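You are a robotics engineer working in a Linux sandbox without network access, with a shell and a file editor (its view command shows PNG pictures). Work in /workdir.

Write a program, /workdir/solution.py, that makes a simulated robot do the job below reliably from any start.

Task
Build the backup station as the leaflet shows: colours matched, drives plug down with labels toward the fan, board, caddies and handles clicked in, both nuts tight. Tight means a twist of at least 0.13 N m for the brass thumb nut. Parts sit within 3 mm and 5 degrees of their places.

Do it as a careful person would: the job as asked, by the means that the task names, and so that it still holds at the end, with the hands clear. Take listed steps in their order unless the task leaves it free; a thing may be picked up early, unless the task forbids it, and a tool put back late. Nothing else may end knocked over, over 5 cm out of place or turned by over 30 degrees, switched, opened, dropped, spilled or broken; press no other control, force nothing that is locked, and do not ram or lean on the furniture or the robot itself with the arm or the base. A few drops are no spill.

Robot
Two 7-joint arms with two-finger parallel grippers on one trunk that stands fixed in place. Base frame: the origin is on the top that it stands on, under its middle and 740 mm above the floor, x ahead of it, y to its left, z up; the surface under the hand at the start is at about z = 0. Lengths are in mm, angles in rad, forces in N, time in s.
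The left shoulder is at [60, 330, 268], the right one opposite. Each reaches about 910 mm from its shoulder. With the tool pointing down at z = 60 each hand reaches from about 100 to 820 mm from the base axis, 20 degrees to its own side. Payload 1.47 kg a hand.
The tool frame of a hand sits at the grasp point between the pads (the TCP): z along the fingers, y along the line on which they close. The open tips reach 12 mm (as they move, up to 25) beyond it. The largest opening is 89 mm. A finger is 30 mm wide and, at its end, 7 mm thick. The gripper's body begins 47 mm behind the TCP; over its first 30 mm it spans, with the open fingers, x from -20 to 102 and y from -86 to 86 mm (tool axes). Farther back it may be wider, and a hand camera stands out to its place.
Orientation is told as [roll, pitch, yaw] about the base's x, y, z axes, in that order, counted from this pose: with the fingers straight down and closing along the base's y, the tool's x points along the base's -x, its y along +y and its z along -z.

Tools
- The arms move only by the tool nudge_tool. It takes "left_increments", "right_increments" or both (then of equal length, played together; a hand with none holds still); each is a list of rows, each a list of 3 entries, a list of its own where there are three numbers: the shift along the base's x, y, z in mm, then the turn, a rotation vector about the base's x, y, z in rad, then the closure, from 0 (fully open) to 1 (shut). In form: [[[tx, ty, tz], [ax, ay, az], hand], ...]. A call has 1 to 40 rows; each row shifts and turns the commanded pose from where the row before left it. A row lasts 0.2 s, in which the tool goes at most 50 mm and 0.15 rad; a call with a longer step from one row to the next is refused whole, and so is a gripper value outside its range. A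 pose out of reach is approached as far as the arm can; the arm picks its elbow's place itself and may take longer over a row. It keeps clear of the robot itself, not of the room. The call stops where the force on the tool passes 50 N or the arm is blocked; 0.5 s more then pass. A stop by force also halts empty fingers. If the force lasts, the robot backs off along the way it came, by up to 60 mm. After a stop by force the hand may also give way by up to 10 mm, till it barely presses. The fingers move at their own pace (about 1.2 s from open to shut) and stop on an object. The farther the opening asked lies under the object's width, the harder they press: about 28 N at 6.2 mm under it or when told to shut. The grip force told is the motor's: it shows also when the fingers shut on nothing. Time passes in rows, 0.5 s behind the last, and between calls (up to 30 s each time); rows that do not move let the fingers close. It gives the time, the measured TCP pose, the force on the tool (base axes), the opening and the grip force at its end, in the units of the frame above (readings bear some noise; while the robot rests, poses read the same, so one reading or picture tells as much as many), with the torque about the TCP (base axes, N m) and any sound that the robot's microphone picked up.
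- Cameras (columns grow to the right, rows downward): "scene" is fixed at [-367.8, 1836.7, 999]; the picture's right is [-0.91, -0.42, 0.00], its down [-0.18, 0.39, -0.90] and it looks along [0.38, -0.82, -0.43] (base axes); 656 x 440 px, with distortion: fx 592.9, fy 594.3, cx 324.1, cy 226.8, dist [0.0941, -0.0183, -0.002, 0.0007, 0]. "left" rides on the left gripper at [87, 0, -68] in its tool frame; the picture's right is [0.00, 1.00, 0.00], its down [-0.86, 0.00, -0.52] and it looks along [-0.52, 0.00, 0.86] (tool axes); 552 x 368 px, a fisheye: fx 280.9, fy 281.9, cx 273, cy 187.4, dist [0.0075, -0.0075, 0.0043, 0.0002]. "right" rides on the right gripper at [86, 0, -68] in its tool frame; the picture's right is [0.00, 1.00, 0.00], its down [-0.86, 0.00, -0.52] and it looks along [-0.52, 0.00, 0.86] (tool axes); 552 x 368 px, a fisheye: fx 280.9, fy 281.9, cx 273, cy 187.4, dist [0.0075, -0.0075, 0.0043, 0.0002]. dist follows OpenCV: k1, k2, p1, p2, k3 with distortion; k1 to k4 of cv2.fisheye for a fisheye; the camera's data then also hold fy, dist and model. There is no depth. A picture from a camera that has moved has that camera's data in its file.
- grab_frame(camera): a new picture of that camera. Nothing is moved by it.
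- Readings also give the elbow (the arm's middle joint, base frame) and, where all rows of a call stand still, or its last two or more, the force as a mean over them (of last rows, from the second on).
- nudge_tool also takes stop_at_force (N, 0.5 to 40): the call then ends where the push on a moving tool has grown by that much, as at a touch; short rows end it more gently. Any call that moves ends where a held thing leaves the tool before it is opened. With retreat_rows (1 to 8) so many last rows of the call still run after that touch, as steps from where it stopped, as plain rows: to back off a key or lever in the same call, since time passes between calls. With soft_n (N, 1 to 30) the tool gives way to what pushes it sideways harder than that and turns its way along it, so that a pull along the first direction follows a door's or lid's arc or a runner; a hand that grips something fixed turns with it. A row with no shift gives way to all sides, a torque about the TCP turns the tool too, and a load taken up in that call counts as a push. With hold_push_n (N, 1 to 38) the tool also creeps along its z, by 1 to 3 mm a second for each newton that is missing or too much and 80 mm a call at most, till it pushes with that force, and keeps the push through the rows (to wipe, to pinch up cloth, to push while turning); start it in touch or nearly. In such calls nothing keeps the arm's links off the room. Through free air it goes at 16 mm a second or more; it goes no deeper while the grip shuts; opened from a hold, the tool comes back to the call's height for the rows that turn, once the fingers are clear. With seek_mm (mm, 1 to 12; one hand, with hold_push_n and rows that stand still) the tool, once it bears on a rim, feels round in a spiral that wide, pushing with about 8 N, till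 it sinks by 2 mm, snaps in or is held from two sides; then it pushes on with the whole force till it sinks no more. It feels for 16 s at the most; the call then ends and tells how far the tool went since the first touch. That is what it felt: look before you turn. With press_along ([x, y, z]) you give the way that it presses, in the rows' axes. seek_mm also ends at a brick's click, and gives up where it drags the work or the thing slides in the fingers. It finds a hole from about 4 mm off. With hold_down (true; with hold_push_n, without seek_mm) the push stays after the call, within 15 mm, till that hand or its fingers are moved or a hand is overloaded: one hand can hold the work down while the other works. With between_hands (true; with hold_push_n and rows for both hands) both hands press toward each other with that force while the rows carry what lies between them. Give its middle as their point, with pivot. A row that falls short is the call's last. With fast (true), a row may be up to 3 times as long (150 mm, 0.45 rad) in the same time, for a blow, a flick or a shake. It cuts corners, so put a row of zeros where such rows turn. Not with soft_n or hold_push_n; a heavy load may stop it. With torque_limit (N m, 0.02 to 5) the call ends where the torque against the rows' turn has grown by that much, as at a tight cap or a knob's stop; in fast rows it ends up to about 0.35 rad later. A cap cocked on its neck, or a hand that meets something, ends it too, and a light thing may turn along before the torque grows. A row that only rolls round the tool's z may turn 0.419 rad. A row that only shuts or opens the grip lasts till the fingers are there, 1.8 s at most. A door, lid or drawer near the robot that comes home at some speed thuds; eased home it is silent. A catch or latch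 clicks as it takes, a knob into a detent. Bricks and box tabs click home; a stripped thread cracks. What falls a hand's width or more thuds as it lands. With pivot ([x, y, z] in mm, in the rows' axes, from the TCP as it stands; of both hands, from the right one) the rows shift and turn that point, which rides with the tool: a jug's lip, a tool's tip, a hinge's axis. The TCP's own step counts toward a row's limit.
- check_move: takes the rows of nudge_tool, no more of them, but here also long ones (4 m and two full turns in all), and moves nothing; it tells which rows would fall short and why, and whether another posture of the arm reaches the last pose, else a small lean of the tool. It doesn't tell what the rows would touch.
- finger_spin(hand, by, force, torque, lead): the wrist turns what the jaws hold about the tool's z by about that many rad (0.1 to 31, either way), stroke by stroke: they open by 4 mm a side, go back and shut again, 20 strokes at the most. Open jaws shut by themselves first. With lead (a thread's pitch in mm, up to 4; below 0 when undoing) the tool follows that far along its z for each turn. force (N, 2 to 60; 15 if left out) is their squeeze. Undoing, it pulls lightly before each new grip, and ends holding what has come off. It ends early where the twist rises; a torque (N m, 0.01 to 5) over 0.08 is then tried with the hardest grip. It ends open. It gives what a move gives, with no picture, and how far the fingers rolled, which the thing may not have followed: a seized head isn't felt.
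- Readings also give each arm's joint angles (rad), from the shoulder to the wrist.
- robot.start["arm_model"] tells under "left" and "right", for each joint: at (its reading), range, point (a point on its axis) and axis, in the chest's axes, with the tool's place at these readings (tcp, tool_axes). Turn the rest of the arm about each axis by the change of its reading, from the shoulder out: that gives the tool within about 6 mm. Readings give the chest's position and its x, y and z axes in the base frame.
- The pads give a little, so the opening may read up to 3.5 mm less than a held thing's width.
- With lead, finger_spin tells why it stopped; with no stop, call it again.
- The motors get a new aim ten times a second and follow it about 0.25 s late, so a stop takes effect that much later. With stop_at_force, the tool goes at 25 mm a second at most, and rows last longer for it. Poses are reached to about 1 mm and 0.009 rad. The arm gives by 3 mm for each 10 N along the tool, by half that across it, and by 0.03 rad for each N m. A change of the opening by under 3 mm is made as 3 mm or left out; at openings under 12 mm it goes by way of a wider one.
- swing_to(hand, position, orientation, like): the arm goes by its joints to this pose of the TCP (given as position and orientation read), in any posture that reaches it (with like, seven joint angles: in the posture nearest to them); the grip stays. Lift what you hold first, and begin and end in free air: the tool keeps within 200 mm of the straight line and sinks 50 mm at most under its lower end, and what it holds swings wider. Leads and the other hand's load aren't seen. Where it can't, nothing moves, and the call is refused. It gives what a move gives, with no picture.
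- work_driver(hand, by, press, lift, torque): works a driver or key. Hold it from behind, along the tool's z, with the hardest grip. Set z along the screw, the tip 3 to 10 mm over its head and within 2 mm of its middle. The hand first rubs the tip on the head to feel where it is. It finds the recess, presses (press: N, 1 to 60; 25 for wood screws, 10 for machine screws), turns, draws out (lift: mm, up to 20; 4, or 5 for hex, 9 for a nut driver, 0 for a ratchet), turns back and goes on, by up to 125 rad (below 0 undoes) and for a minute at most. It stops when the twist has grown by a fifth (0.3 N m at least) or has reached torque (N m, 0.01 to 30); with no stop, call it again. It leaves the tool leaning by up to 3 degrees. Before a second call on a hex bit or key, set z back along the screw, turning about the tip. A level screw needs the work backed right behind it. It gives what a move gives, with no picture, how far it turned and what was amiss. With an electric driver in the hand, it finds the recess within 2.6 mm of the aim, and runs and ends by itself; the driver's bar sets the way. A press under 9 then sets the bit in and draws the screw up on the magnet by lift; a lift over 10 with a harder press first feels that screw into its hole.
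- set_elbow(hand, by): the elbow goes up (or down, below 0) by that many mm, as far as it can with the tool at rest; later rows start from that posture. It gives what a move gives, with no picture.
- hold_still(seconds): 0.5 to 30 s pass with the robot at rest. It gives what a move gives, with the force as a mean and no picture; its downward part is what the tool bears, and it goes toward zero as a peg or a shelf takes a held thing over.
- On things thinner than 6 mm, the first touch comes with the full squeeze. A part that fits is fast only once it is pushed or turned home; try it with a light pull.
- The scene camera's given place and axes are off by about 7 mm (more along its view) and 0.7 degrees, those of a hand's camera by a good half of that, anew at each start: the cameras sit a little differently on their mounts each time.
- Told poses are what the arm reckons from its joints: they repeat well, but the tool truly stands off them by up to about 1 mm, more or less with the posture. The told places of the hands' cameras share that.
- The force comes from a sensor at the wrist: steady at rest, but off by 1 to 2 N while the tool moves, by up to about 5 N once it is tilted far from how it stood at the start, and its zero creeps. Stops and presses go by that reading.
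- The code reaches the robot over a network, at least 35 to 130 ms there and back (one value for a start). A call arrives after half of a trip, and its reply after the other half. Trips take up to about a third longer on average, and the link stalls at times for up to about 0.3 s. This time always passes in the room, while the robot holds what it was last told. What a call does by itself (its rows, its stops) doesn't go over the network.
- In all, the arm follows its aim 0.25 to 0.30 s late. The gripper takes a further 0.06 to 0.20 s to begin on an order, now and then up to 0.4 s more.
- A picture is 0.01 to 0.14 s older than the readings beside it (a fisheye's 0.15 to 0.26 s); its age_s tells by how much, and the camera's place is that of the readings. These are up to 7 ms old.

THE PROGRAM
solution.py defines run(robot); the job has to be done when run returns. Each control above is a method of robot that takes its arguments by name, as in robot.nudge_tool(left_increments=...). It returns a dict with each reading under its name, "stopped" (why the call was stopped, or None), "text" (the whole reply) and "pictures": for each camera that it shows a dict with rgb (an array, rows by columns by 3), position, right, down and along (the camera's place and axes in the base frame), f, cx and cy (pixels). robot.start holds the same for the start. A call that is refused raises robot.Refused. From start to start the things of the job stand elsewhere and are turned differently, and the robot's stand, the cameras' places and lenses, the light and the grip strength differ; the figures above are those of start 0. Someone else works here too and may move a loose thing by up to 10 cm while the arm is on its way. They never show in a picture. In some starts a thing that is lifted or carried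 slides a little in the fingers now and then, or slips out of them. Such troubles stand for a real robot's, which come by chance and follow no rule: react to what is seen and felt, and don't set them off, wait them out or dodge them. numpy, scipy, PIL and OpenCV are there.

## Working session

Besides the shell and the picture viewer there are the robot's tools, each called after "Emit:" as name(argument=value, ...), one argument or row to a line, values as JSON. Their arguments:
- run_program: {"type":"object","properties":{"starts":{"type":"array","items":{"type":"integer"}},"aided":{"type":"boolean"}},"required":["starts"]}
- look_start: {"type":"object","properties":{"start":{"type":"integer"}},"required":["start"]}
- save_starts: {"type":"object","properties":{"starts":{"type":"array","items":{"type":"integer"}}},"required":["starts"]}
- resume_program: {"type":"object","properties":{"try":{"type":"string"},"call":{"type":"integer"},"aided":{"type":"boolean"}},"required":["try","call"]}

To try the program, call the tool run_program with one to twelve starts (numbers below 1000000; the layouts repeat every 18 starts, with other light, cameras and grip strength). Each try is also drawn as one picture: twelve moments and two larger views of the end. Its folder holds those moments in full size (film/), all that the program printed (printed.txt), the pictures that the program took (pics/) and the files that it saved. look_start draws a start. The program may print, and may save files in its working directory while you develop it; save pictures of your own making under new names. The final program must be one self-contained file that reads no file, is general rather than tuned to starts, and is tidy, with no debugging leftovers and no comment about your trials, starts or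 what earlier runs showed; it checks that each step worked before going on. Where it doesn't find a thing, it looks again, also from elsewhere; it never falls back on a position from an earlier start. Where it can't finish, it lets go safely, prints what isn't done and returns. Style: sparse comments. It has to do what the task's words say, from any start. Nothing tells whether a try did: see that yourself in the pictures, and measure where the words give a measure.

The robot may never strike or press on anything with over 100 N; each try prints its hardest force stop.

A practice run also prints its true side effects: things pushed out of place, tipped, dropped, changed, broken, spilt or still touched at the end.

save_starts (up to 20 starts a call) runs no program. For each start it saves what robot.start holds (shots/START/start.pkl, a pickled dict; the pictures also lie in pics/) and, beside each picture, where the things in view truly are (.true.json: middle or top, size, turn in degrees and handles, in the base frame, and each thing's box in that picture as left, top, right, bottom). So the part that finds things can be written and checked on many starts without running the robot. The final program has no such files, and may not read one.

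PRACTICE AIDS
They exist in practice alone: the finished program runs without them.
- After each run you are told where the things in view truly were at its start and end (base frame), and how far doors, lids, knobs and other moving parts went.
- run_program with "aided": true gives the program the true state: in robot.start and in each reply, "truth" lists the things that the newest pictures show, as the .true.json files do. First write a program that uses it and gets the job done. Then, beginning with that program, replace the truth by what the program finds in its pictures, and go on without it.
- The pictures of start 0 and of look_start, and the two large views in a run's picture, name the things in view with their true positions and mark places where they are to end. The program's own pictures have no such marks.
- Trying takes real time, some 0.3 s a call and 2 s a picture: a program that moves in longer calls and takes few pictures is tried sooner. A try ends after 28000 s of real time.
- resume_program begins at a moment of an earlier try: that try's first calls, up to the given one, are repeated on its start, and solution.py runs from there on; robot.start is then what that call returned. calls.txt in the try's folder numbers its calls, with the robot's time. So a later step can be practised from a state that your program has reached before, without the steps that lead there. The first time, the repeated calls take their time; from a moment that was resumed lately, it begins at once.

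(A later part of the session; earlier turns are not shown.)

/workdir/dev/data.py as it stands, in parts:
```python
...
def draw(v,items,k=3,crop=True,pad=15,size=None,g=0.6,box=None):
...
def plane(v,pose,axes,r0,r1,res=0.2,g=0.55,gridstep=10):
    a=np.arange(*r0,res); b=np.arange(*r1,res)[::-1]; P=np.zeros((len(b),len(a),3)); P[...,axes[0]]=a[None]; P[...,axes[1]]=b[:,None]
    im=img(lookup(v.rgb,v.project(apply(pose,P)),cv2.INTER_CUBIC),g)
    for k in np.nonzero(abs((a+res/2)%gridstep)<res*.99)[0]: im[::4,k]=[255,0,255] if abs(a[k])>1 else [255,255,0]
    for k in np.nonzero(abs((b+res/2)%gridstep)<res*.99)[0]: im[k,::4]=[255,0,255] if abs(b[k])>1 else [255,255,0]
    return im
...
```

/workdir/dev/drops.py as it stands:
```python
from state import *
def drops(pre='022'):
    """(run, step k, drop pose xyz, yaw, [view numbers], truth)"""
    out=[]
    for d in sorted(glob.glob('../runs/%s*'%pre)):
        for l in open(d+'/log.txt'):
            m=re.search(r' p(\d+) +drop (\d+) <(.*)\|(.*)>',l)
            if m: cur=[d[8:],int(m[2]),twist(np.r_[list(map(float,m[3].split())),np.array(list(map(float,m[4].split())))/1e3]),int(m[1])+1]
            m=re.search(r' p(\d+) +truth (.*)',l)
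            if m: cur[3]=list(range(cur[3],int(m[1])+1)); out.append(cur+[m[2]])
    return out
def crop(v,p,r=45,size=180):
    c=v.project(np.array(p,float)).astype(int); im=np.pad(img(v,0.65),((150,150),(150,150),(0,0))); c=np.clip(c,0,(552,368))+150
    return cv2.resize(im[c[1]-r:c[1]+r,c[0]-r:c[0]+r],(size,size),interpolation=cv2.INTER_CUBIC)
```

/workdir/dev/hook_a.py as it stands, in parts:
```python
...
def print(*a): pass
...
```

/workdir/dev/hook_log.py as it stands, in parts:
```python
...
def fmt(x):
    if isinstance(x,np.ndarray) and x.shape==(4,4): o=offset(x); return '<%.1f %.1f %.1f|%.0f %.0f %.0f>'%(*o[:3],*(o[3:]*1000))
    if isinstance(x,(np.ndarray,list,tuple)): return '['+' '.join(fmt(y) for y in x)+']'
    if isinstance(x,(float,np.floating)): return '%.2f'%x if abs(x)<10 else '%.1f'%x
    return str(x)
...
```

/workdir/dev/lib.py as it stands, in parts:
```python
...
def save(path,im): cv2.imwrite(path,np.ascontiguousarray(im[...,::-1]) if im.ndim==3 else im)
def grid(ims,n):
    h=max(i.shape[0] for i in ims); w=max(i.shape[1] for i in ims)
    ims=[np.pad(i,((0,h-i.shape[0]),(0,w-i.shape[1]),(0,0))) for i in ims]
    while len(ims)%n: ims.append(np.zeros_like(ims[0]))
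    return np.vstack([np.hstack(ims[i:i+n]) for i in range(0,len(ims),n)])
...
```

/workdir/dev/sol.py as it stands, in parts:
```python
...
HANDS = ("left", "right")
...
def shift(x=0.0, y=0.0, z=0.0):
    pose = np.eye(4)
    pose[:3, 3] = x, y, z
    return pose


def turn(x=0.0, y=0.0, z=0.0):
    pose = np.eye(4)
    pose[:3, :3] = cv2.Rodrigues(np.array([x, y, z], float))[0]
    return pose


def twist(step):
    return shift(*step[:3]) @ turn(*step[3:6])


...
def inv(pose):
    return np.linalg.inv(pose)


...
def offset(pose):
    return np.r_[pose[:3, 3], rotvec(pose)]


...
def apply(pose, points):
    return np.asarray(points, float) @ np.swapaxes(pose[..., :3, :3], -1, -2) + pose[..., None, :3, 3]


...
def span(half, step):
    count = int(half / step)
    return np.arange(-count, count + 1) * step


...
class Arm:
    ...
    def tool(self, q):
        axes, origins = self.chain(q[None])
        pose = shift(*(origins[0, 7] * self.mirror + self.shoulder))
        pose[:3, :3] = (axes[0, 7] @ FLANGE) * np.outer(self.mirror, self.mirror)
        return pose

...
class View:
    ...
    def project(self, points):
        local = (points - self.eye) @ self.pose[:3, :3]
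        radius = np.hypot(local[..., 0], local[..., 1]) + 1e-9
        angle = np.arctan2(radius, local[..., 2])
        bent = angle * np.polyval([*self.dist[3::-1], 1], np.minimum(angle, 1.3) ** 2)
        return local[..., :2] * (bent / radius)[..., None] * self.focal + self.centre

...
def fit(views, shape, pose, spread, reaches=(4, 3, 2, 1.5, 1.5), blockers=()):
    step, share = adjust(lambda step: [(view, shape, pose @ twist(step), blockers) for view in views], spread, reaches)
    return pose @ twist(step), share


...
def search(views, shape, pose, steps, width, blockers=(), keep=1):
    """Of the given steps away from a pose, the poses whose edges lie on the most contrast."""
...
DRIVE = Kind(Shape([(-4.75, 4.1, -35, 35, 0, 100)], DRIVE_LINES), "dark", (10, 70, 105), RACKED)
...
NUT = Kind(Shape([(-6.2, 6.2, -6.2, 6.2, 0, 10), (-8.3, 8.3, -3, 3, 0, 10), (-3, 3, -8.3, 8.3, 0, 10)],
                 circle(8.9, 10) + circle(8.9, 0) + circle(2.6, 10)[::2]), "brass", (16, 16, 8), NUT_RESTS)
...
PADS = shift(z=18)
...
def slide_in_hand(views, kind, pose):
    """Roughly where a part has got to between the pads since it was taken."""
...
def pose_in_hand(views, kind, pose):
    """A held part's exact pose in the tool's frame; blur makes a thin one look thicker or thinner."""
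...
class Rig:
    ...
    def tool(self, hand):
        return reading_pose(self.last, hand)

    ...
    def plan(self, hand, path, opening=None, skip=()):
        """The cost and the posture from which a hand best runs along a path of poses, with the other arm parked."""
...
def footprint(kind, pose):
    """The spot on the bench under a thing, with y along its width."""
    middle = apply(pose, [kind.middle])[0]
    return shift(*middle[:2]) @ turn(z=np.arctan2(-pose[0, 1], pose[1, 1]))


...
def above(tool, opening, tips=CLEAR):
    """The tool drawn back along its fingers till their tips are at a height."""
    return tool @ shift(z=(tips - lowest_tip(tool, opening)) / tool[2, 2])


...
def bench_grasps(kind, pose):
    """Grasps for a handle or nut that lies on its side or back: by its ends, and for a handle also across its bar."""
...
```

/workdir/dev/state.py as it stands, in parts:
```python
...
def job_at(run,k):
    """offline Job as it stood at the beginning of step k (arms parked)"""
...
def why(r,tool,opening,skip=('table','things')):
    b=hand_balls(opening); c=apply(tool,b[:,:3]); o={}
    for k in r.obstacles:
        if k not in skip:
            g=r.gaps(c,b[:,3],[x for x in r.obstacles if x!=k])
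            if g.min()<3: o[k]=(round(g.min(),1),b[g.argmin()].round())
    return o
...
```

Emit:
run_program(
  starts=[99,106,100,105,92,95],
)

```text
start 99: the program ran to its end; ended at 351 s after 225 calls; force stops 0; side effects: none; picture: runs/023_start99/film.png
truly, at the start (base frame, mm): backup station housing middle [473.0, -23.0, 68.0], turned 99.0 degrees; backup drive middle [522.0, 310.0, 56.0], turned -88.0 degrees; backup drive middle [523.0, 272.0, 56.0], turned 92.0 degrees; backup drive middle [525.0, 234.0, 56.0], turned 92.0 degrees; backup drive middle [526.0, 196.0, 56.0], turned -88.0 degrees; case fan middle [528.0, 153.0, 46.0], turned -88.0 degrees; dust filter middle [439.0, -401.0, 55.0], turned -72.0 degrees; station lid middle [214.0, -42.0, 21.0], turned -104.0 degrees; red caddy middle [388.0, -240.0, 52.0], turned -72.0 degrees; red caddy handle middle [261.0, 226.0, 8.0], turned 65.0 degrees; yellow caddy middle [415.0, -326.0, 52.0], turned -72.0 degrees; yellow caddy handle middle [325.0, 150.0, 8.0], turned 106.0 degrees; green caddy middle [374.0, -197.0, 52.0], turned -72.0 degrees; green caddy handle middle [174.0, 315.0, 8.0], turned 139.0 degrees; blue caddy middle [402.0, -283.0, 52.0], turned -72.0 degrees; blue caddy handle middle [367.0, 252.0, 8.0], turned 104.0 degrees
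truly, at the end (base frame, mm): backup station housing middle [473.0, -23.0, 68.0], turned 99.0 degrees; backup drive middle [522.0, 310.0, 56.0], turned -88.0 degrees; backup drive middle [523.0, 272.0, 56.0], turned 92.0 degrees; backup drive middle [525.0, 234.0, 56.0], turned 92.0 degrees; backup drive middle [526.0, 196.0, 56.0], turned -88.0 degrees; case fan middle [528.0, 153.0, 46.0], turned -88.0 degrees; dust filter middle [439.0, -401.0, 55.0], turned -72.0 degrees; station lid middle [214.0, -42.0, 21.0], turned -104.0 degrees; red caddy middle [388.0, -240.0, 52.0], turned -72.0 degrees; red caddy handle middle [261.0, 226.0, 8.0], turned 65.0 degrees; yellow caddy middle [415.0, -326.0, 52.0], turned -72.0 degrees; yellow caddy handle middle [325.0, 150.0, 8.0], turned 106.0 degrees; green caddy middle [374.0, -197.0, 52.0], turned -72.0 degrees; green caddy handle middle [174.0, 315.0, 8.0], turned 139.0 degrees; blue caddy middle [402.0, -283.0, 52.0], turned -72.0 degrees; blue caddy handle middle [367.0, 252.0, 8.0], turned 104.0 degrees

start 106: the program ran to its end; ended at 1423 s after 1036 calls; force stops 0; side effects: none; picture: runs/023_start106/film.png
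truly, at the start (base frame, mm): backup station housing middle [403.0, -47.0, 68.0], turned -94.0 degrees; backup drive middle [442.0, 277.0, 56.0], turned -102.0 degrees; backup drive middle [433.0, 240.0, 56.0], turned 78.0 degrees; backup drive middle [425.0, 202.0, 56.0], turned 78.0 degrees; backup drive middle [417.0, 165.0, 56.0], turned -102.0 degrees; case fan middle [408.0, 122.0, 46.0], turned -102.0 degrees; dust filter middle [328.0, -474.0, 55.0], turned -101.0 degrees; station lid middle [190.0, -70.0, 21.0], turned -142.0 degrees; red caddy middle [361.0, -308.0, 52.0], turned -101.0 degrees; red caddy handle middle [275.0, 185.0, 8.0], turned 101.0 degrees; yellow caddy middle [343.0, -396.0, 52.0], turned -101.0 degrees; yellow caddy handle middle [573.0, 256.0, 8.0], turned -140.0 degrees; green caddy middle [369.0, -264.0, 52.0], turned -101.0 degrees; green caddy handle middle [310.0, 327.0, 8.0], turned -119.0 degrees; blue caddy middle [352.0, -352.0, 52.0], turned -101.0 degrees; blue caddy handle middle [239.0, 98.0, 8.0], turned -100.0 degrees
truly, at the end (base frame, mm): backup station housing middle [403.0, -47.0, 68.0], turned -94.0 degrees; backup drive middle [440.0, 275.0, 56.0], turned -102.0 degrees; backup drive middle [251.0, -193.0, 5.0], turned 40.0 degrees; backup drive middle [227.0, -216.0, 14.0], turned 42.0 degrees; backup drive middle [401.0, -79.0, 64.0], turned -94.0 degrees; case fan middle [399.0, -109.0, 64.0], turned -94.0 degrees; dust filter middle [397.0, -131.0, 59.0], turned 86.0 degrees; station lid middle [190.0, -70.0, 21.0], turned -142.0 degrees; red caddy middle [407.0, 5.0, 56.0], turned -94.0 degrees; red caddy handle middle [275.0, 185.0, 8.0], turned 101.0 degrees; yellow caddy middle [405.0, -23.0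, 56.0], turned -94.0 degrees; yellow caddy handle middle [573.0, 256.0, 8.0], turned -140.0 degrees; green caddy middle [403.0, -51.0, 56.0], turned -94.0 degrees; green caddy handle middle [310.0, 327.0, 8.0], turned -119.0 degrees; blue caddy middle [401.0, -79.0, 56.0], turned -94.0 degrees; blue caddy handle middle [239.0, 98.0, 8.0], turned -100.0 degrees

start 100: the program ran to its end; ended at 2424 s after 1607 calls; force stops 0; side effects: none; picture: runs/023_start100/film.png
truly, at the start (base frame, mm): backup station housing middle [446.0, -23.0, 68.0], turned -96.0 degrees; backup drive middle [511.0, 345.0, 56.0], turned -96.0 degrees; backup drive middle [507.0, 307.0, 56.0], turned 84.0 degrees; backup drive middle [503.0, 270.0, 56.0], turned 84.0 degrees; backup drive middle [499.0, 232.0, 56.0], turned -96.0 degrees; case fan middle [494.0, 188.0, 46.0], turned -96.0 degrees; dust filter middle [408.0, -402.0, 55.0], turned -96.0 degrees; station lid middle [286.0, -54.0, 21.0], turned 75.0 degrees; red caddy middle [425.0, -233.0, 52.0], turned -96.0 degrees; red caddy handle middle [263.0, 218.0, 8.0], turned -48.0 degrees; yellow caddy middle [416.0, -323.0, 52.0], turned -96.0 degrees; yellow caddy handle middle [241.0, 341.0, 8.0], turned 177.0 degrees; green caddy middle [429.0, -189.0, 52.0], turned -96.0 degrees; green caddy handle middle [282.0, 123.0, 8.0], turned 154.0 degrees; blue caddy middle [420.0, -278.0, 52.0], turned -96.0 degrees; blue caddy handle middle [363.0, 248.0, 8.0], turned -138.0 degrees
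truly, at the end (base frame, mm): backup station housing middle [446.0, -23.0, 68.0], turned -96.0 degrees; backup drive middle [442.0, -54.0, 64.0], turned -97.0 degrees; backup drive middle [505.0, 308.0, 56.0], turned 83.0 degrees; backup drive middle [165.0, 118.0, 14.0], turned -146.0 degrees; backup drive middle [194.0, 160.0, 5.0], turned 37.0 degrees; case fan middle [439.0, -83.0, 64.0], turned -96.0 degrees; dust filter middle [436.0, -106.0, 59.0], turned -97.0 degrees; station lid middle [286.0, -52.0, 21.0], turned 75.0 degrees; red caddy middle [452.0, 29.0, 56.0], turned -96.0 degrees; red caddy handle middle [263.0, 218.0, 8.0], turned -48.0 degrees; yellow caddy middle [449.0, 1.0, 56.0], turned -96.0 degrees; yellow caddy handle middle [241.0, 341.0, 8.0], turned 177.0 degrees; green caddy middle [445.0, -27.0, 56.0], turned 83.0 degrees; green caddy handle middle [282.0, 123.0, 8.0], turned 154.0 degrees; blue caddy middle [442.0, -54.0, 56.0], turned -97.0 degrees; blue caddy handle middle [363.0, 248.0, 8.0], turned -138.0 degrees

start 105: the program ran to its end; ended at 2733 s after 1906 calls; force stops 0; side effects: none; picture: runs/023_start105/film.png
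truly, at the start (base frame, mm): backup station housing middle [373.0, -129.0, 68.0], turned -102.0 degrees; backup drive middle [473.0, 253.0, 56.0], turned -104.0 degrees; backup drive middle [463.0, 216.0, 56.0], turned 76.0 degrees; backup drive middle [454.0, 180.0, 56.0], turned 76.0 degrees; backup drive middle [445.0, 143.0, 56.0], turned -104.0 degrees; case fan middle [434.0, 100.0, 46.0], turned -104.0 degrees; dust filter middle [328.0, -514.0, 55.0], turned -95.0 degrees; station lid middle [206.0, -42.0, 21.0], turned -100.0 degrees; red caddy middle [343.0, -346.0, 52.0], turned -95.0 degrees; red caddy handle middle [240.0, 258.0, 8.0], turned 28.0 degrees; yellow caddy middle [335.0, -436.0, 52.0], turned -95.0 degrees; yellow caddy handle middle [311.0, 84.0, 8.0], turned 79.0 degrees; green caddy middle [348.0, -301.0, 52.0], turned -95.0 degrees; green caddy handle middle [188.0, 152.0, 8.0], turned -163.0 degrees; blue caddy middle [339.0, -391.0, 52.0], turned -95.0 degrees; blue caddy handle middle [336.0, 173.0, 8.0], turned -55.0 degrees
truly, at the end (base frame, mm): backup station housing middle [371.0, -129.0, 68.0], turned -101.0 degrees; station lid middle [371.0, -129.0, 121.0], turned -101.0 degrees; brass thumb nut middle [255.0, -200.0, 8.0], turned 120.0 degrees; brass thumb nut middle [390.0, -27.0, 131.0], turned 87.0 degrees; caddy rack middle [337.0, -409.0, 13.0], turned -95.0 degrees; locking pin middle [386.0, 424.0, 14.0], turned -102.0 degrees; locking pin middle [394.0, 463.0, 14.0], turned -102.0 degrees; white thermal switch middle [403.0, 502.0, 20.0], turned -102.0 degrees; yellow fuse middle [411.0, 541.0, 20.0], turned -102.0 degrees; white contact bridge middle [457.0, 408.0, 20.0], turned -102.0 degrees; blue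 contact bridge middle [466.0, 448.0, 20.0], turned -102.0 degrees; contact block middle [442.0, 473.0, 8.0], turned -102.0 degrees; red contact bridge middle [474.0, 487.0, 20.0], turned -102.0 degrees; white contact bridge middle [482.0, 526.0, 20.0], turned -102.0 degrees

start 92: the program ran to its end; ended at 342 s after 236 calls; force stops 0; side effects: none; picture: runs/023_start92/film.png
truly, at the start (base frame, mm): backup station housing middle [418.0, -93.0, 68.0], turned -106.0 degrees; backup drive middle [519.0, 235.0, 56.0], turned -99.0 degrees; backup drive middle [513.0, 197.0, 56.0], turned 81.0 degrees; backup drive middle [507.0, 160.0, 56.0], turned 81.0 degrees; backup drive middle [502.0, 122.0, 56.0], turned -99.0 degrees; case fan middle [495.0, 79.0, 46.0], turned -99.0 degrees; dust filter middle [356.0, -470.0, 55.0], turned -99.0 degrees; station lid middle [177.0, -114.0, 21.0], turned -146.0 degrees; red caddy middle [382.0, -303.0, 52.0], turned -99.0 degrees; red caddy handle middle [225.0, 40.0, 8.0], turned 107.0 degrees; yellow caddy middle [368.0, -392.0, 52.0], turned -99.0 degrees; yellow caddy handle middle [359.0, 283.0, 10.0], turned -97.0 degrees; green caddy middle [389.0, -259.0, 52.0], turned -99.0 degrees; green caddy handle middle [297.0, 140.0, 8.0], turned -7.0 degrees; blue caddy middle [375.0, -348.0, 52.0], turned -99.0 degrees; blue caddy handle middle [371.0, 72.0, 8.0], turned 163.0 degrees
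truly, at the end (base frame, mm): backup station housing middle [418.0, -93.0, 68.0], turned -106.0 degrees; backup drive middle [519.0, 235.0, 56.0], turned -99.0 degrees; backup drive middle [513.0, 197.0, 56.0], turned 81.0 degrees; backup drive middle [507.0, 160.0, 56.0], turned 81.0 degrees; backup drive middle [502.0, 122.0, 56.0], turned -99.0 degrees; case fan middle [495.0, 79.0, 46.0], turned -99.0 degrees; dust filter middle [356.0, -470.0, 55.0], turned -99.0 degrees; station lid middle [177.0, -114.0, 21.0], turned -146.0 degrees; red caddy middle [382.0, -303.0, 52.0], turned -99.0 degrees; red caddy handle middle [225.0, 40.0, 8.0], turned 107.0 degrees; yellow caddy middle [368.0, -392.0, 52.0], turned -99.0 degrees; yellow caddy handle middle [359.0, 283.0, 10.0], turned -97.0 degrees; green caddy middle [389.0, -259.0, 52.0], turned -99.0 degrees; green caddy handle middle [297.0, 140.0, 8.0], turned -7.0 degrees; blue caddy middle [375.0, -348.0, 52.0], turned -99.0 degrees; blue caddy handle middle [371.0, 72.0, 8.0], turned 163.0 degrees

start 95: the program ran to its end; ended at 1444 s after 984 calls; force stops 0; side effects: none; picture: runs/023_start95/film.png
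truly, at the start (base frame, mm): backup station housing middle [462.0, -34.0, 68.0], turned -98.0 degrees; backup drive middle [527.0, 304.0, 56.0], turned -99.0 degrees; backup drive middle [520.0, 266.0, 56.0], turned 81.0 degrees; backup drive middle [514.0, 229.0, 56.0], turned 81.0 degrees; backup drive middle [508.0, 192.0, 56.0], turned -99.0 degrees; case fan middle [501.0, 148.0, 46.0], turned -99.0 degrees; dust filter middle [415.0, -473.0, 55.0], turned -99.0 degrees; station lid middle [284.0, -24.0, 21.0], turned 119.0 degrees; red caddy middle [440.0, -306.0, 52.0], turned -99.0 degrees; red caddy handle middle [390.0, 162.0, 8.0], turned -165.0 degrees; yellow caddy middle [426.0, -395.0, 52.0], turned -99.0 degrees; yellow caddy handle middle [220.0, 227.0, 8.0], turned 154.0 degrees; green caddy middle [446.0, -261.0, 52.0], turned -99.0 degrees; green caddy handle middle [302.0, 142.0, 8.0], turned -120.0 degrees; blue caddy middle [433.0, -350.0, 52.0], turned -99.0 degrees; blue caddy handle middle [373.0, 295.0, 8.0], turned 45.0 degrees
truly, at the end (base frame, mm): backup station housing middle [462.0, -34.0, 68.0], turned -98.0 degrees; backup drive middle [457.0, -65.0, 64.0], turned -98.0 degrees; backup drive middle [465.0, -10.0, 64.0], turned -98.0 degrees; backup drive middle [380.0, 323.0, 5.0], turned 159.0 degrees; backup drive middle [461.0, -37.0, 64.0], turned -98.0 degrees; case fan middle [452.0, -94.0, 64.0], turned -98.0 degrees; dust filter middle [449.0, -117.0, 59.0], turned -98.0 degrees; station lid middle [284.0, -24.0, 21.0], turned 119.0 degrees; red caddy middle [469.0, 18.0, 56.0], turned -98.0 degrees; red caddy handle middle [390.0, 162.0, 8.0], turned -165.0 degrees; yellow caddy middle [465.0, -10.0, 56.0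], turned -98.0 degrees; yellow caddy handle middle [220.0, 227.0, 8.0], turned 154.0 degrees; green caddy middle [461.0, -38.0, 56.0], turned -98.0 degrees; green caddy handle middle [302.0, 142.0, 8.0], turned -120.0 degrees; blue caddy middle [457.0, -65.0, 56.0], turned -98.0 degrees; blue caddy handle middle [367.0, 273.0, 8.0], turned 77.0 degrees
```

```bash
cd /workdir/dev; for s in 99 92; do echo "## $s"; ./lg ../runs/023_start$s | grep -E ' == |fallen|TROUB|choice|lost|FAIL|missed|reloc' | cut -d' ' -f2- | cut -c1-90 | head -14; done; for s in 106; do echo "## $s"; ./lg ../runs/023_start$s | grep -E ' == |fallen|TROUB|lost|FAIL|missed|reloc|offered' | grep -v practice | cut -d' ' -f2- | cut -c1-80 | head -60; done
```

```text
## 99
p15 choice 0.85 [right True 0.0]
p15 choice 0.85 [right True 0.0]
p15 choice 13.2 [right False 0.0]
p15 choice 13.1 [right False 0.0]
p15 == board 
p15 choice 1.13 [right True 0.0]
p17 choice 0.81 [right True 0.0]
p18 TROUBLE practice drop
p18 lost 118.3 0.0 <433.1 -366.3 120.6|40 -29 -1263>
p24 fallen 4 0.67 <113.3 -76.9 3.1|1590 954 -1558>
p26 fallen 6 0.66 <113.4 -77.1 2.5|1588 948 -1559>
p26 choice inf None
p26 TROUBLE it fell where the hands cannot get at it
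p32 fallen 4 0.66 <113.4 -77.2 2.2|1582 946 -1561>
## 92
p17 choice 13.7 [left False 0.0]
p17 choice 13.7 [left False 0.0]
p17 choice 2.31 [right True 0.0]
p17 choice 2.32 [right True 0.0]
p17 == board 
p17 choice 0.89 [right True 0.0]
p19 choice 0.41 [right True 0.0]
p20 TROUBLE practice drop
p20 lost 136.6 0.0 <363.7 -434.8 104.6|13 -16 -1731>
p26 fallen 4 0.56 <-15.0 267.1 18.7|1088 1503 -934>
p28 fallen 6 0.49 <9.4 185.2 6.7|-1490 1150 1370>
p28 choice 11.2 [right True 10.7]
p31 missed 3.1
p31 TROUBLE the fingers missed it
## 106
p15 == board 
p18 lost 119.4 0.0 <339.7 -439.7 142.9|29 -41 -1769>
p23 fallen 3 0.76 <146.7 -154.8 0.0|2220 71 -2176>
p25 fallen 5 0.68 <146.6 -154.6 0.2|2218 68 -2180>
p28 relocate <220.0 -240.0 0.0|0 0 0> -0.26 -0.24 0.0
p28 TROUBLE the right arm has no free way
p32 relocate <220.0 -240.0 0.0|0 0 1571> -0.26 -0.24 0.0
p36 fallen 4 0.67 <-49.8 -0.6 0.9|-3 1594 3>
p38 offered 0.68 <-4.5 1.3 -2.7|2 5 -1>
p39 offered 0.64 <-3.3 0.8 -2.0|-1 -7 -3>
p43 == dust filter 
p44 lost 344.2 0.0 <328.3 -473.1 115.0|1 -2 1370>
p49 fallen 3 0.86 <0.7 -119.6 -7.9|-9 -3 16>
p51 fallen 5 0.84 <0.8 -119.0 -8.1|-3 -3 13>
p56 == fan 
p57 lost 463.9 0.0 <409.1 121.6 81.3|-20 -19 1353>
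p63 fallen 4 0.8 <-0.1 -4.6 8.4|-268 1 -3>
p68 == blue caddy 
p73 == green caddy 
p74 lost 641.5 0.0 <366.1 -263.5 74.0|15 20 1380>
p80 fallen 4 0.7 <-0.1 6.2 8.7|284 -0 -10>
p85 == yellow caddy 
p90 == red caddy 
p91 lost 818.5 0.0 <358.2 -307.5 140.1|25 21 1375>
p97 fallen 4 0.7 <-0.8 27.7 13.0|403 0 4>
p102 == drive in the blue caddy 
p109 == drive in the green caddy 
p112 lost 1010.1 0.0 <432.6 243.0 139.6|18 -22 1355>
p118 fallen 4 0.68 <1.0 -2.5 14.6|-12 -402 22>
p122 TROUBLE it jams on the way in
p127 TROUBLE it jams on the way in
p132 TROUBLE it jams on the way in
p137 TROUBLE it jams on the way in
p142 TROUBLE it jams on the way in
p147 FAILED Traceback (most recent call last):
```

```bash
cd /workdir/dev; ./st 023_start106 'in the green' 110 | sed -n '8,34p' | cut -d' ' -f2-; for s in 100 95; do echo "## $s"; ./st 023_start$s 'drive' | grep -E ' == |fallen|TROUB|lost|FAIL|missed|reloc|offered' | grep -v practice | cut -d' ' -f2- | cut -c1-80 | uniq -f1 | head -14; done; echo '## 105'; ./st 023_start105 'nut' | grep -E ' == |close|TROUB|lost|FAIL|missed|reloc|choice|taken' | cut -d' ' -f2- | cut -c1-80 | uniq -f1 | head -40
```

```text
p112 taken 1000.6 69.7 <0.1 0.0 0.6|0 -3 0>
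p112 ! nudge_tool {'heard': 'thud'}
p112 TROUBLE practice drop
p112 lost 1010.1 0.0 <432.6 243.0 139.6|18 -22 1355>
p118 fallen 4 0.68 <1.0 -2.5 14.6|-12 -402 22>
p118 choice 1.51 [left True 0.0]
p119 trim 0 <0.9 0.2 -0.0|2 -3 -3>
p119 taken 1050.8 69.9 <-0.5 0.0 0.2|0 -1 0>
p120 in hand 0.72 <-1.2 -0.2 0.2|-2 -9 18>
p121 in hand 0.81 <-1.2 -0.2 0.2|-2 -8 19>
p121 housing 0.88 <-0.1 0.1 -0.0|0 -0 1>
p122 in hand 0.81 <-1.1 -0.2 0.2|-2 -10 19>
p122 housing 0.92 <0.2 -0.2 -0.2|0 -0 1>
p122 trim 0 <0.4 -0.1 -0.1|-2 1 3>
p122 bore 11.8 11.1 0 30.0 [1.6 -1.3 7.0]
p122 stuck [0.0 0.0] 101.1 -43.1
p122 trim 2 <-0.1 -0.1 0.4|-1 0 -1>
p122 bore 11.4 11.3 0 30.0 [0.2 -1.1 8.1]
p122 stuck [0.0 2.5] 101.3 -38.5
p122 trim 0 <-0.5 -0.9 -0.1|-5 -2 0>
p122 bore 10.3 9.44 0 30.0 [0.1 -1.9 6.5]
p122 stuck [0.0 5.0] 99.5 34.2
p122 trim 0 <0.4 0.5 0.6|6 -2 2>
p122 bore 9.49 3.59 9 0 [-0.2 -0.6 2.5]
p122 fed <-2.9 0.3 76.9|14 4 -3>
p122 bore 65.3 64.4 0 30.0 [1.8 -1.0 11.2]
p122 down <-1.2 1.3 72.6|21 -7 -6> [1.8 -1.0 11.2]
## 100
p200 == drive in the blue caddy 
p207 == drive in the green caddy 
p221 lost 2022.0 0.0 <499.5 227.6 132.4|-32 -28 -1687>
p227 fallen 4 0.62 <0.5 -2.3 14.9|-14 -387 22>
p231 TROUBLE it jams on the way in
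p256 FAILED Traceback (most recent call last):
## 95
p87 == drive in the blue caddy 
p94 == drive in the green caddy 
p97 lost 855.6 0.0 <508.0 190.9 97.2|-3 -10 -1735>
p103 fallen 4 0.75 <0.8 1.3 9.1|200 -27 -1>
p108 == drive in the yellow caddy 
p115 == drive in the red caddy 
p118 lost 1033.4 0.0 <512.1 224.6 108.1|-32 41 1396>
p124 fallen 4 0.29 <-281.8 166.5 48.6|-240 1163 -391>
p128 fallen 8 0.6 <63.8 98.4 -4.7|-1057 1308 1113>
p132 fallen 12 0.39 <-90.5 -83.4 29.2|953 -1367 -789>
p132 TROUBLE it fell and was not found
p138 fallen 4 0.29 <-90.1 -102.3 47.8|1516 102 222>
p142 fallen 8 0.46 <81.9 197.2 -4.6|1009 -1231 1030>
p146 fallen 12 0.57 <80.7 197.0 -3.8|1083 -1275 1054>
## 105
p209 == nut at the board end 
p209 choice 2.44 [right True 0.0]
p210 close right - 0.93 0.94 <160.4 -185.5 -0.0|-0 -0 -0>
p211 close right - 0.94 0.91 <160.3 -185.1 -0.0|-0 -0 -0>
p211 taken 1731.8 17.5 <-0.3 0.0 -0.4|0 -2 0>
p211 TROUBLE practice drop
p211 lost 1740.3 0.0 <159.7 -186.0 84.2|-24 4 1>
p213 choice 1.62 [right True 0.0]
p214 close right - 0.9 0.89 <167.4 -198.3 -0.0|-0 0 0>
p214 choice 1.67 [right True 0.0]
p215 close right - 0.93 0.91 <167.3 -198.4 -0.0|-0 0 0>
p216 close right - 0.97 0.88 <167.4 -198.5 0.0|-0 0 0>
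p216 taken 1776.7 17.5 <0.2 0.0 -0.5|0 3 0>
p220 == nut at the fan end 
p220 choice 14.6 [right False 0.0]
p221 close right - 0.98 0.89 <274.8 -228.4 0.0|-0 0 0>
p222 close right - 0.94 0.76 <274.6 -228.3 0.1|0 0 0>
p222 taken 2012.1 17.5 <-0.2 -0.0 0.1|-0 0 0>
p222 TROUBLE practice drop
p222 lost 2020.5 0.0 <214.1 -216.0 120.2|1 -10 3>
p224 choice 1.15 [left True 0.0]
p225 close left - 0.67 1.0 <250.6 -202.4 8.4|-402 1533 402>
p225 choice inf None
p225 choice 14.7 [right False 0.0]
p226 close right - 0.0 0.0 <269.5 90.3 8.4|1095 1278 -1095>
p227 choice inf None
p227 choice 15.3 [right False 1.8]
p228 close right - 0.0 0.0 <346.1 79.6 0.0|0 0 2958>
p245 choice inf None
p259 TROUBLE it was not found within reach
p261 choice inf None
p291 TROUBLE it was not found within reach
p293 choice inf None
p323 TROUBLE it was not found within reach
p325 choice inf None
p341 choice 15.3 [left False 0.0]
p342 close left - 0.81 0.0 <481.1 402.9 8.4|1348 1113 -1348>
p357 choice inf None
p357 TROUBLE it was not found within reach
p359 choice inf None
```

```bash
cd /workdir/dev; ./st 023_start106 'in the green' 110 | sed -n '35,70p' | grep -vE 'trim|housing' | cut -d' ' -f2-; echo; ./st 023_start100 'in the green' 110 | grep -A14 'p229' | grep -vE 'trim|housing' | cut -d' ' -f2-; echo; for s in 106 100 95 105; do ./st 023_start$s drive 110 | grep -E ' down ' | head -4 | cut -d' ' -f2-; done; cat > t.py <<'EOF'
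from drops import *
R=Run('023_start106'); ims=[]
for k in (110,122,123,127):
    v=R[k]; H=v.extra[0]; c=v.project(apply(H,[(4,0,100)]))[0].astype(int); ims.append(crop(v,apply(H,[(4,0,100)])[0],110,330))
save('/tmp/a.png',grid(ims[1:],3))
EOF
./py t.py
```

```text
p122 TROUBLE it jams on the way in
p125 in hand 0.72 <-1.0 0.0 0.4|-9 -15 15>
p126 in hand 0.75 <-0.9 -0.1 0.5|-10 -11 14>
p127 in hand 0.76 <-0.9 -0.1 0.4|-10 -15 15>
p127 bore 4.22 0.82 6 0 [2.4 -0.4 0.8]
p127 fed <-0.2 -0.1 76.9|0 3 -2>
p127 bore 64.3 62.9 0 30.0 [1.3 -1.6 11.3]
p127 down <0.5 -0.1 70.8|4 -2 -15> [1.3 -1.6 11.3]
p127 TROUBLE it jams on the way in
p130 in hand 0.67 <-0.6 0.2 0.3|-6 -42 13>
p131 in hand 0.66 <-1.1 -0.0 0.9|-6 -20 13>
p132 in hand 0.77 <-0.9 0.2 0.6|-1 -39 19>
p132 bore 2.96 -4.14 0 -28.0 [1.1 -0.7 -0.1]
p132 fed <-0.8 0.3 71.9|4 -0 -12>
p132 bore 63.5 62.1 0 30.0 [2.3 -2.1 9.2]
p132 down <-0.8 0.2 69.9|6 2 -20> [2.3 -2.1 9.2]
p132 TROUBLE it jams on the way in
p135 in hand 0.57 <-0.5 0.2 0.3|-3 -51 15>
p136 in hand 0.59 <-0.2 0.5 -0.0|14 -49 34>
p137 in hand 0.74 <-0.7 0.4 0.5|-0 -47 21>
p137 bore 8.35 4.05 6 0 [0.7 0.1 0.2]
p137 bore 2.85 -3.85 0 -60.0 [2.3 -1.2 -0.6]
p137 fed <-0.9 0.0 72.0|4 1 -25>
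p137 bore 62.1 60.8 0 30.0 [1.1 -0.5 10.9]
p137 down <-0.1 -0.3 68.6|3 -3 -29> [1.1 -0.5 10.9]
p137 TROUBLE it jams on the way in
p140 in hand 0.61 <-1.0 0.2 0.7|4 -60 14>

p229 in hand 0.63 <-0.8 -0.1 1.1|-2 -21 4>
p230 in hand 0.67 <-0.6 -0.1 0.9|-2 -23 5>
p231 in hand 0.69 <-0.5 -0.2 0.8|-3 -22 4>
p231 bore 12.6 11.9 0 30.0 [0.7 -2.2 7.0]
p231 stuck [0.0 0.0] 101.9 -16.0
p231 bore 12.2 11.4 0 30.0 [1.2 -2.1 7.6]
p231 stuck [0.0 -2.5] 101.4 8.92
p231 bore 12.0 11.9 0 30.0 [0.9 -1.7 7.8]
p231 stuck [0.0 2.5] 101.9 -39.5

p108 down <0.3 0.0 7.0|-0 -2 -4> [-0.3 0.1 0.0]
p122 down <-1.2 1.3 72.6|21 -7 -6> [1.8 -1.0 11.2]
p127 down <0.5 -0.1 70.8|4 -2 -15> [1.3 -1.6 11.3]
p132 down <-0.8 0.2 69.9|6 2 -20> [2.3 -2.1 9.2]
p206 down <0.3 0.1 7.7|2 -1 -3> [0.0 -0.3 0.0]
p231 down <-0.4 -0.5 72.2|13 -1 -21> [2.3 -0.7 11.8]
p236 down <0.4 -1.0 69.7|8 -6 -35> [1.0 0.0 12.1]
p241 down <-2.2 -1.5 70.3|2 2 -23> [-0.6 -0.1 11.8]
p93 down <-0.1 0.3 6.5|5 3 -2> [0.7 -0.5 -0.3]
p107 down <0.5 0.3 8.6|0 2 1> [-0.2 0.3 0.1]
p114 down <0.8 -0.2 6.9|-3 -2 -2> [-0.5 -3.0 0.6]
p93 down <-0.1 0.3 8.3|1 3 1> [-0.1 -0.4 0.0]
p107 down <0.3 -0.0 8.8|1 4 4> [0.5 -0.6 0.3]
p114 down <0.2 -0.0 7.3|1 4 -1> [0.4 0.2 -0.6]
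p162 down <0.9 -0.6 8.5|-1 1 -4> [0.4 -1.7 0.0]
```

View /tmp/a.png

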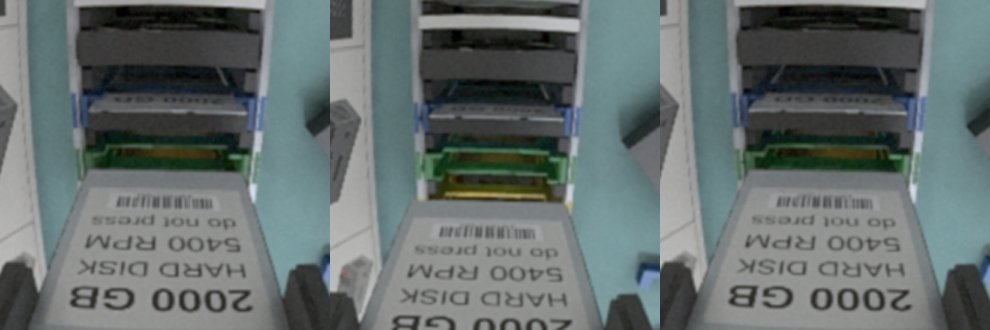

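```bash
cd /workdir/dev; ./st 023_start106 'in the blue' 110 | grep -E 'in hand|taken'| cut -d' ' -f2-; ./st 023_start100 'in the blue' 110 | grep -E 'in hand|taken'| cut -d' ' -f2-; cat > t.py <<'EOF'
from drops import *
ims=[]
for run,k in (('023_start106',107),('023_start106',121),('023_start100',230)):
    R=Run(run); v=R[k]; P=v.tool@R[k+1].extra[1][1]; H=v.extra[0]
    v.rgb=v.rgb*0.8; c=v.project(P[:3,3]).astype(int)
    ims.append(draw(v,[(DRIVE.shape,P)],3,box=(c[0]-65,c[1]-25,c[0]+65,c[1]+50),g=0.8))
    ims.append(draw(v,[(DRIVE.shape,P)],2,box=(c[0]-150,c[1]+50,c[0]+150,368),g=0.8,size=390))
save('/tmp/a.png',grid(ims[::2]+ims[1::2],3))
EOF
./py t.py
```

```text
p105 taken 932.2 69.7 <0.3 0.0 0.3|0 -3 0>
p106 in hand 0.91 <-0.1 -0.0 0.8|3 7 3>
p107 in hand 0.91 <-0.4 -0.0 1.0|3 8 1>
p108 in hand 0.92 <-0.5 -0.0 1.1|3 10 1>
p203 taken 1893.3 70.0 <-0.1 0.0 0.4|0 1 0>
p204 in hand 0.86 <-0.5 0.0 0.6|2 -2 -19>
p205 in hand 0.86 <-0.6 -0.0 0.8|1 -3 -20>
p206 in hand 0.88 <-0.7 -0.0 0.8|1 -0 -20>
```

View /tmp/a.png

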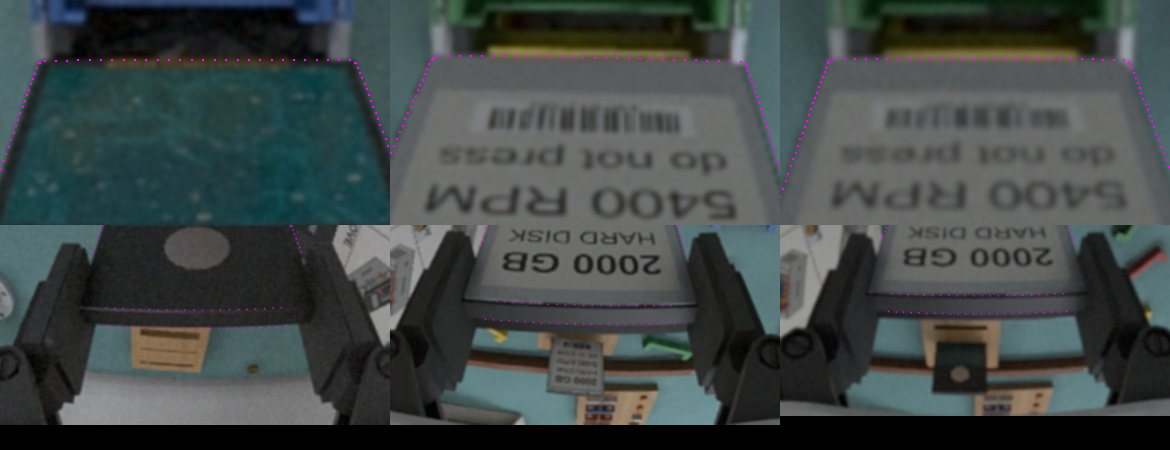

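```bash
cd /workdir/dev; cat > t.py <<'EOF'
from drops import *
for run,k in (('023_start106',106),('023_start106',120),('023_start100',229),('023_start100',204)):
    R=Run(run); vs=[R[k+i] for i in range(3)]; T=vs[0].extra[1][0]; t=time.time(); o=[]
    for yaw in span(0.061,0.03):
        g=PADS@turn(z=yaw)@inv(PADS)@T
        p,s=max((pose_in_hand(vs,DRIVE,x) for x in (g,slide_in_hand(vs,DRIVE,g))),key=lambda f:f[1]); d=offset(inv(PADS)@p@inv(T)@PADS); o.append('%.2f(%.1f %.1f|%d %d %d)'%(s,d[0],d[2],*d[3:]*1000))
    print(k,*o,round(time.time()-t,1))
EOF
./py t.py; cat > t2.py <<'EOF'
from drops import *
ims=[]
for run,ks,at in (('023_start95',(121,122,125,126),(430,290,0)),('023_start92',(23,24,27,28),(450,-480,0))):
    R=Run(run)
    for k in ks: ims.append(cv2.resize(img(R[k],0.65),(276,184),interpolation=cv2.INTER_AREA))
save('/tmp/a.png',grid(ims,4))
j=job_at('023_start105',17); p=twist(np.r_[250.6,-202.4,8.4,-.402,1.533,.402]); print(fmt(inv(j.bench.housing)@footprint(NUT,p)))
for g in bench_grasps(NUT,p): T=p@g.pose; print([(k,float(v[0]),v[1][[0,2]]) for k,v in why(j.rig,T,g.opening).items()][:2],[fmt(j.rig.plan(h,[above(T,g.opening),T],g.opening,['table'])[0]) for h in HANDS])
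EOF
./py t2.py | sed 's/array//g; s/  */ /g'
```

```text
106 0.93(-0.5 1.1|2 9 0) 0.92(-0.5 1.2|3 10 1) 0.93(-0.6 1.2|2 10 1) 0.92(-0.6 1.3|3 11 2) 0.93(-0.5 1.1|2 9 2) 0.8
120 0.81(-1.1 0.2|-2 -10 16) 0.81(-1.1 0.2|-2 -10 17) 0.82(-0.8 -0.1|1 -11 22) 0.80(-0.8 -0.1|-1 -12 20) 0.80(-1.0 0.1|0 -10 21) 0.8
229 0.50(-0.9 0.6|-3 -3 -43) 0.51(-0.9 0.6|-2 -4 -39) 0.69(-0.5 0.8|-2 -22 3) 0.69(-0.5 0.8|-2 -23 5) 0.53(-0.8 0.4|-6 -9 41) 0.8
204 0.88(-0.7 0.8|0 0 -22) 0.88(-0.7 0.8|0 0 -21) 0.88(-0.8 0.9|1 0 -20) 0.88(-0.7 0.9|1 0 -19) 0.88(-0.7 0.9|0 0 -19) 0.7
<94.1 -101.1 0.0|0 0 2290>
[] ['inf', 'inf']
[] ['inf', 'inf']
[('housing', -40.9, ([ -38., -110.])), ('contents', -28.7, ([ 0., -172.]))] ['inf', 'inf']
[('housing', -54.2, ([ -38., -110.])), ('contents', -57.5, ([ 0., -172.]))] ['inf', 'inf']
[('housing', -52.7, ([ 0., -95.])), ('contents', -57.5, ([ 0., -172.]))] ['inf', 'inf']
[('housing', -61.0, ([ 93., -80.])), ('contents', -28.7, ([ 0., -172.]))] ['inf', 'inf']
[] ['inf', 'inf']
[] ['inf', 'inf']
```

View /tmp/a.png

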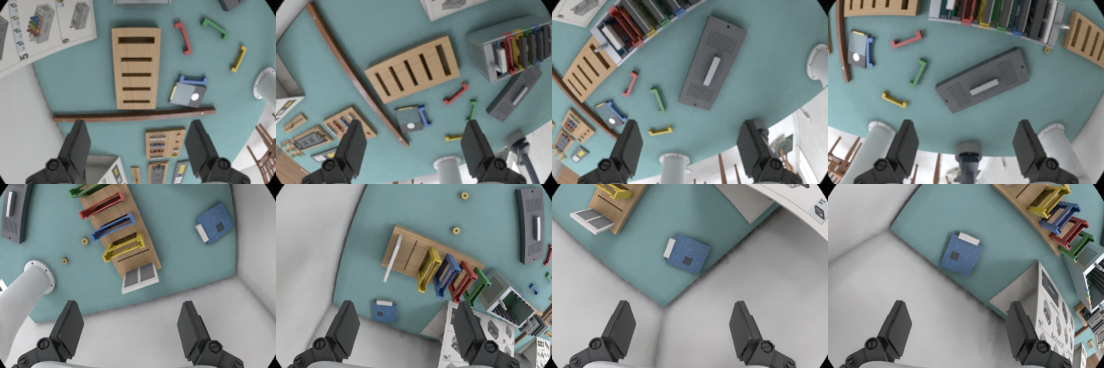

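```bash
cd /workdir/dev; cat > t.py <<'EOF'
from drops import *
ims=[]
for run,k in (('023_start106',107),('023_start106',121),('023_start100',230),('023_start95',106)):
    R=Run(run); v=R[k]; P=v.tool@R[k+1].extra[1][1]
    ims.append(np.vstack([plane(v,P@shift(z=100),(1,0),(-45,45),(-10,10),0.17,0.45,5)]))
    q,s=fit([R[k-1],v,R[k+1]][1:2],DRIVE.shape,P,(2,2,2,.05,.05,.05),(6,5,4,3,2,1.5,1.5)); print(fmt(inv(P)@q),round(s,2))
save('/tmp/a.png',grid(ims,2))
EOF
./py t.py
```

```text
<0.4 0.0 -0.6|1 4 1> 0.95
<-0.2 0.0 -0.5|-0 -3 -1> 0.85
<1.0 -0.5 -1.8|-5 -28 5> 0.57
<0.0 0.0 -0.2|-0 3 -1> 0.8
```

View /tmp/a.png

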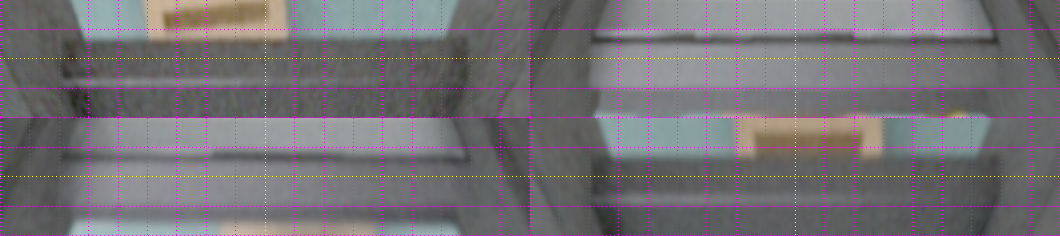

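```bash
cd /workdir/dev; cat > t.py <<'EOF'
from drops import *
for d in sorted(glob.glob('../runs/019_*')+glob.glob('../runs/020_*')+glob.glob('../runs/023_*')):
    L=open(d+'/log.txt').read().split(' == '); R=None; o=[]
    for s in L:
        if s.startswith('drive'):
            m=list(re.finditer(r' p(\d+) +in hand \S+ <(.*)\|(.*)>',s))
            if len(m)<3: continue
            R=R or Run(d[8:]); h,p,T,M,op,x=R.raw[int(m[2][1])]
            o.append('%s%s y%s s%d b%d%s'%(h[0],'L' if x[1][1][0,0]>0 else 'B',m[2][3].split()[2],s.count('stuck'),s.count('bore'),' JAM'*('jams' in s)))
    if o: print(d[12:],' | '.join(o))
EOF
./py t.py
```

```text
start76 lB y3 s100 b103 | lB y-4 s67 b69
start84 lB y-6 s40 b41
start100 lB y-20 s0 b0 | lL y4 s5 b22 JAM
start105 lB y-14 s0 b0 | lB y-9 s0 b0 | lB y2 s0 b0 | lB y-4 s0 b0
start106 rB y1 s0 b0 | lL y19 s7 b21 JAM
start95 lB y-1 s0 b0 | lB y0 s0 b0 | lB y6 s0 b0
```

```bash
cd /workdir/dev; cat > t.py <<'EOF'
from drops import *
for d in sorted(glob.glob('../runs/01[3-9]_*')+glob.glob('../runs/020_*')):
    if not glob.glob(d+'/log.txt'): continue
    L=open(d+'/log.txt').read().split(' == '); R=None; o=[]
    for s in L:
        if s.startswith('drive'):
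            m=re.search(r' p(\d+) +(fed|stuck)',s)
            if not m: continue
            R=R or Run(d[8:]); h,p,T,M,op,x=R.raw[int(m[1])]
            o.append('%s%s s%d b%d%s'%(h[0],'L' if x[1][1][0,0]>0 else 'B',s.count('stuck'),s.count('bore'),' JAM'*('jams' in s)))
    if o: print(d[8:11],d[17:],'|'.join(o).replace(' s0 b0',''),end=';  ')
EOF
./py t.py
```

```text
018 40 lL s0 b1;  018 43 lL s0 b1|lL s0 b1|lL;  019 36 lL s0 b1|lL s0 b1|lL|lL s0 b1;  019 37 lL|lL|lL|lL;  019 56 lL|lL s0 b1|lL|lL;  019 57 lL s0 b1|lL s0 b1|lL s0 b1|lL;  019 58 lL s0 b1|lL|lB|lL s0 b1;  019 61 lL s0 b1|lL|lL s0 b1|lL;  019 65 rL s0 b1|rL|rL|rL;  019 71 rB s0 b1|rB|rB|rB;  020 75 lB|lB|lB|lB;  020 76 lB s100 b103|lB|lB s67 b69|lB s0 b1;  020 78 lB|lB|lB|lB;  020 80 lB|lB|lB|lB s0 b1;  020 82 lB|lB|lB|lB;  020 84 lB s40 b41|lB|rB s4 b5|lB s0 b1;  020 85 rB s0 b1|rB|rL|rB s0 b1;  020 87 lB|lB|lB|lB s0 b1;  
```

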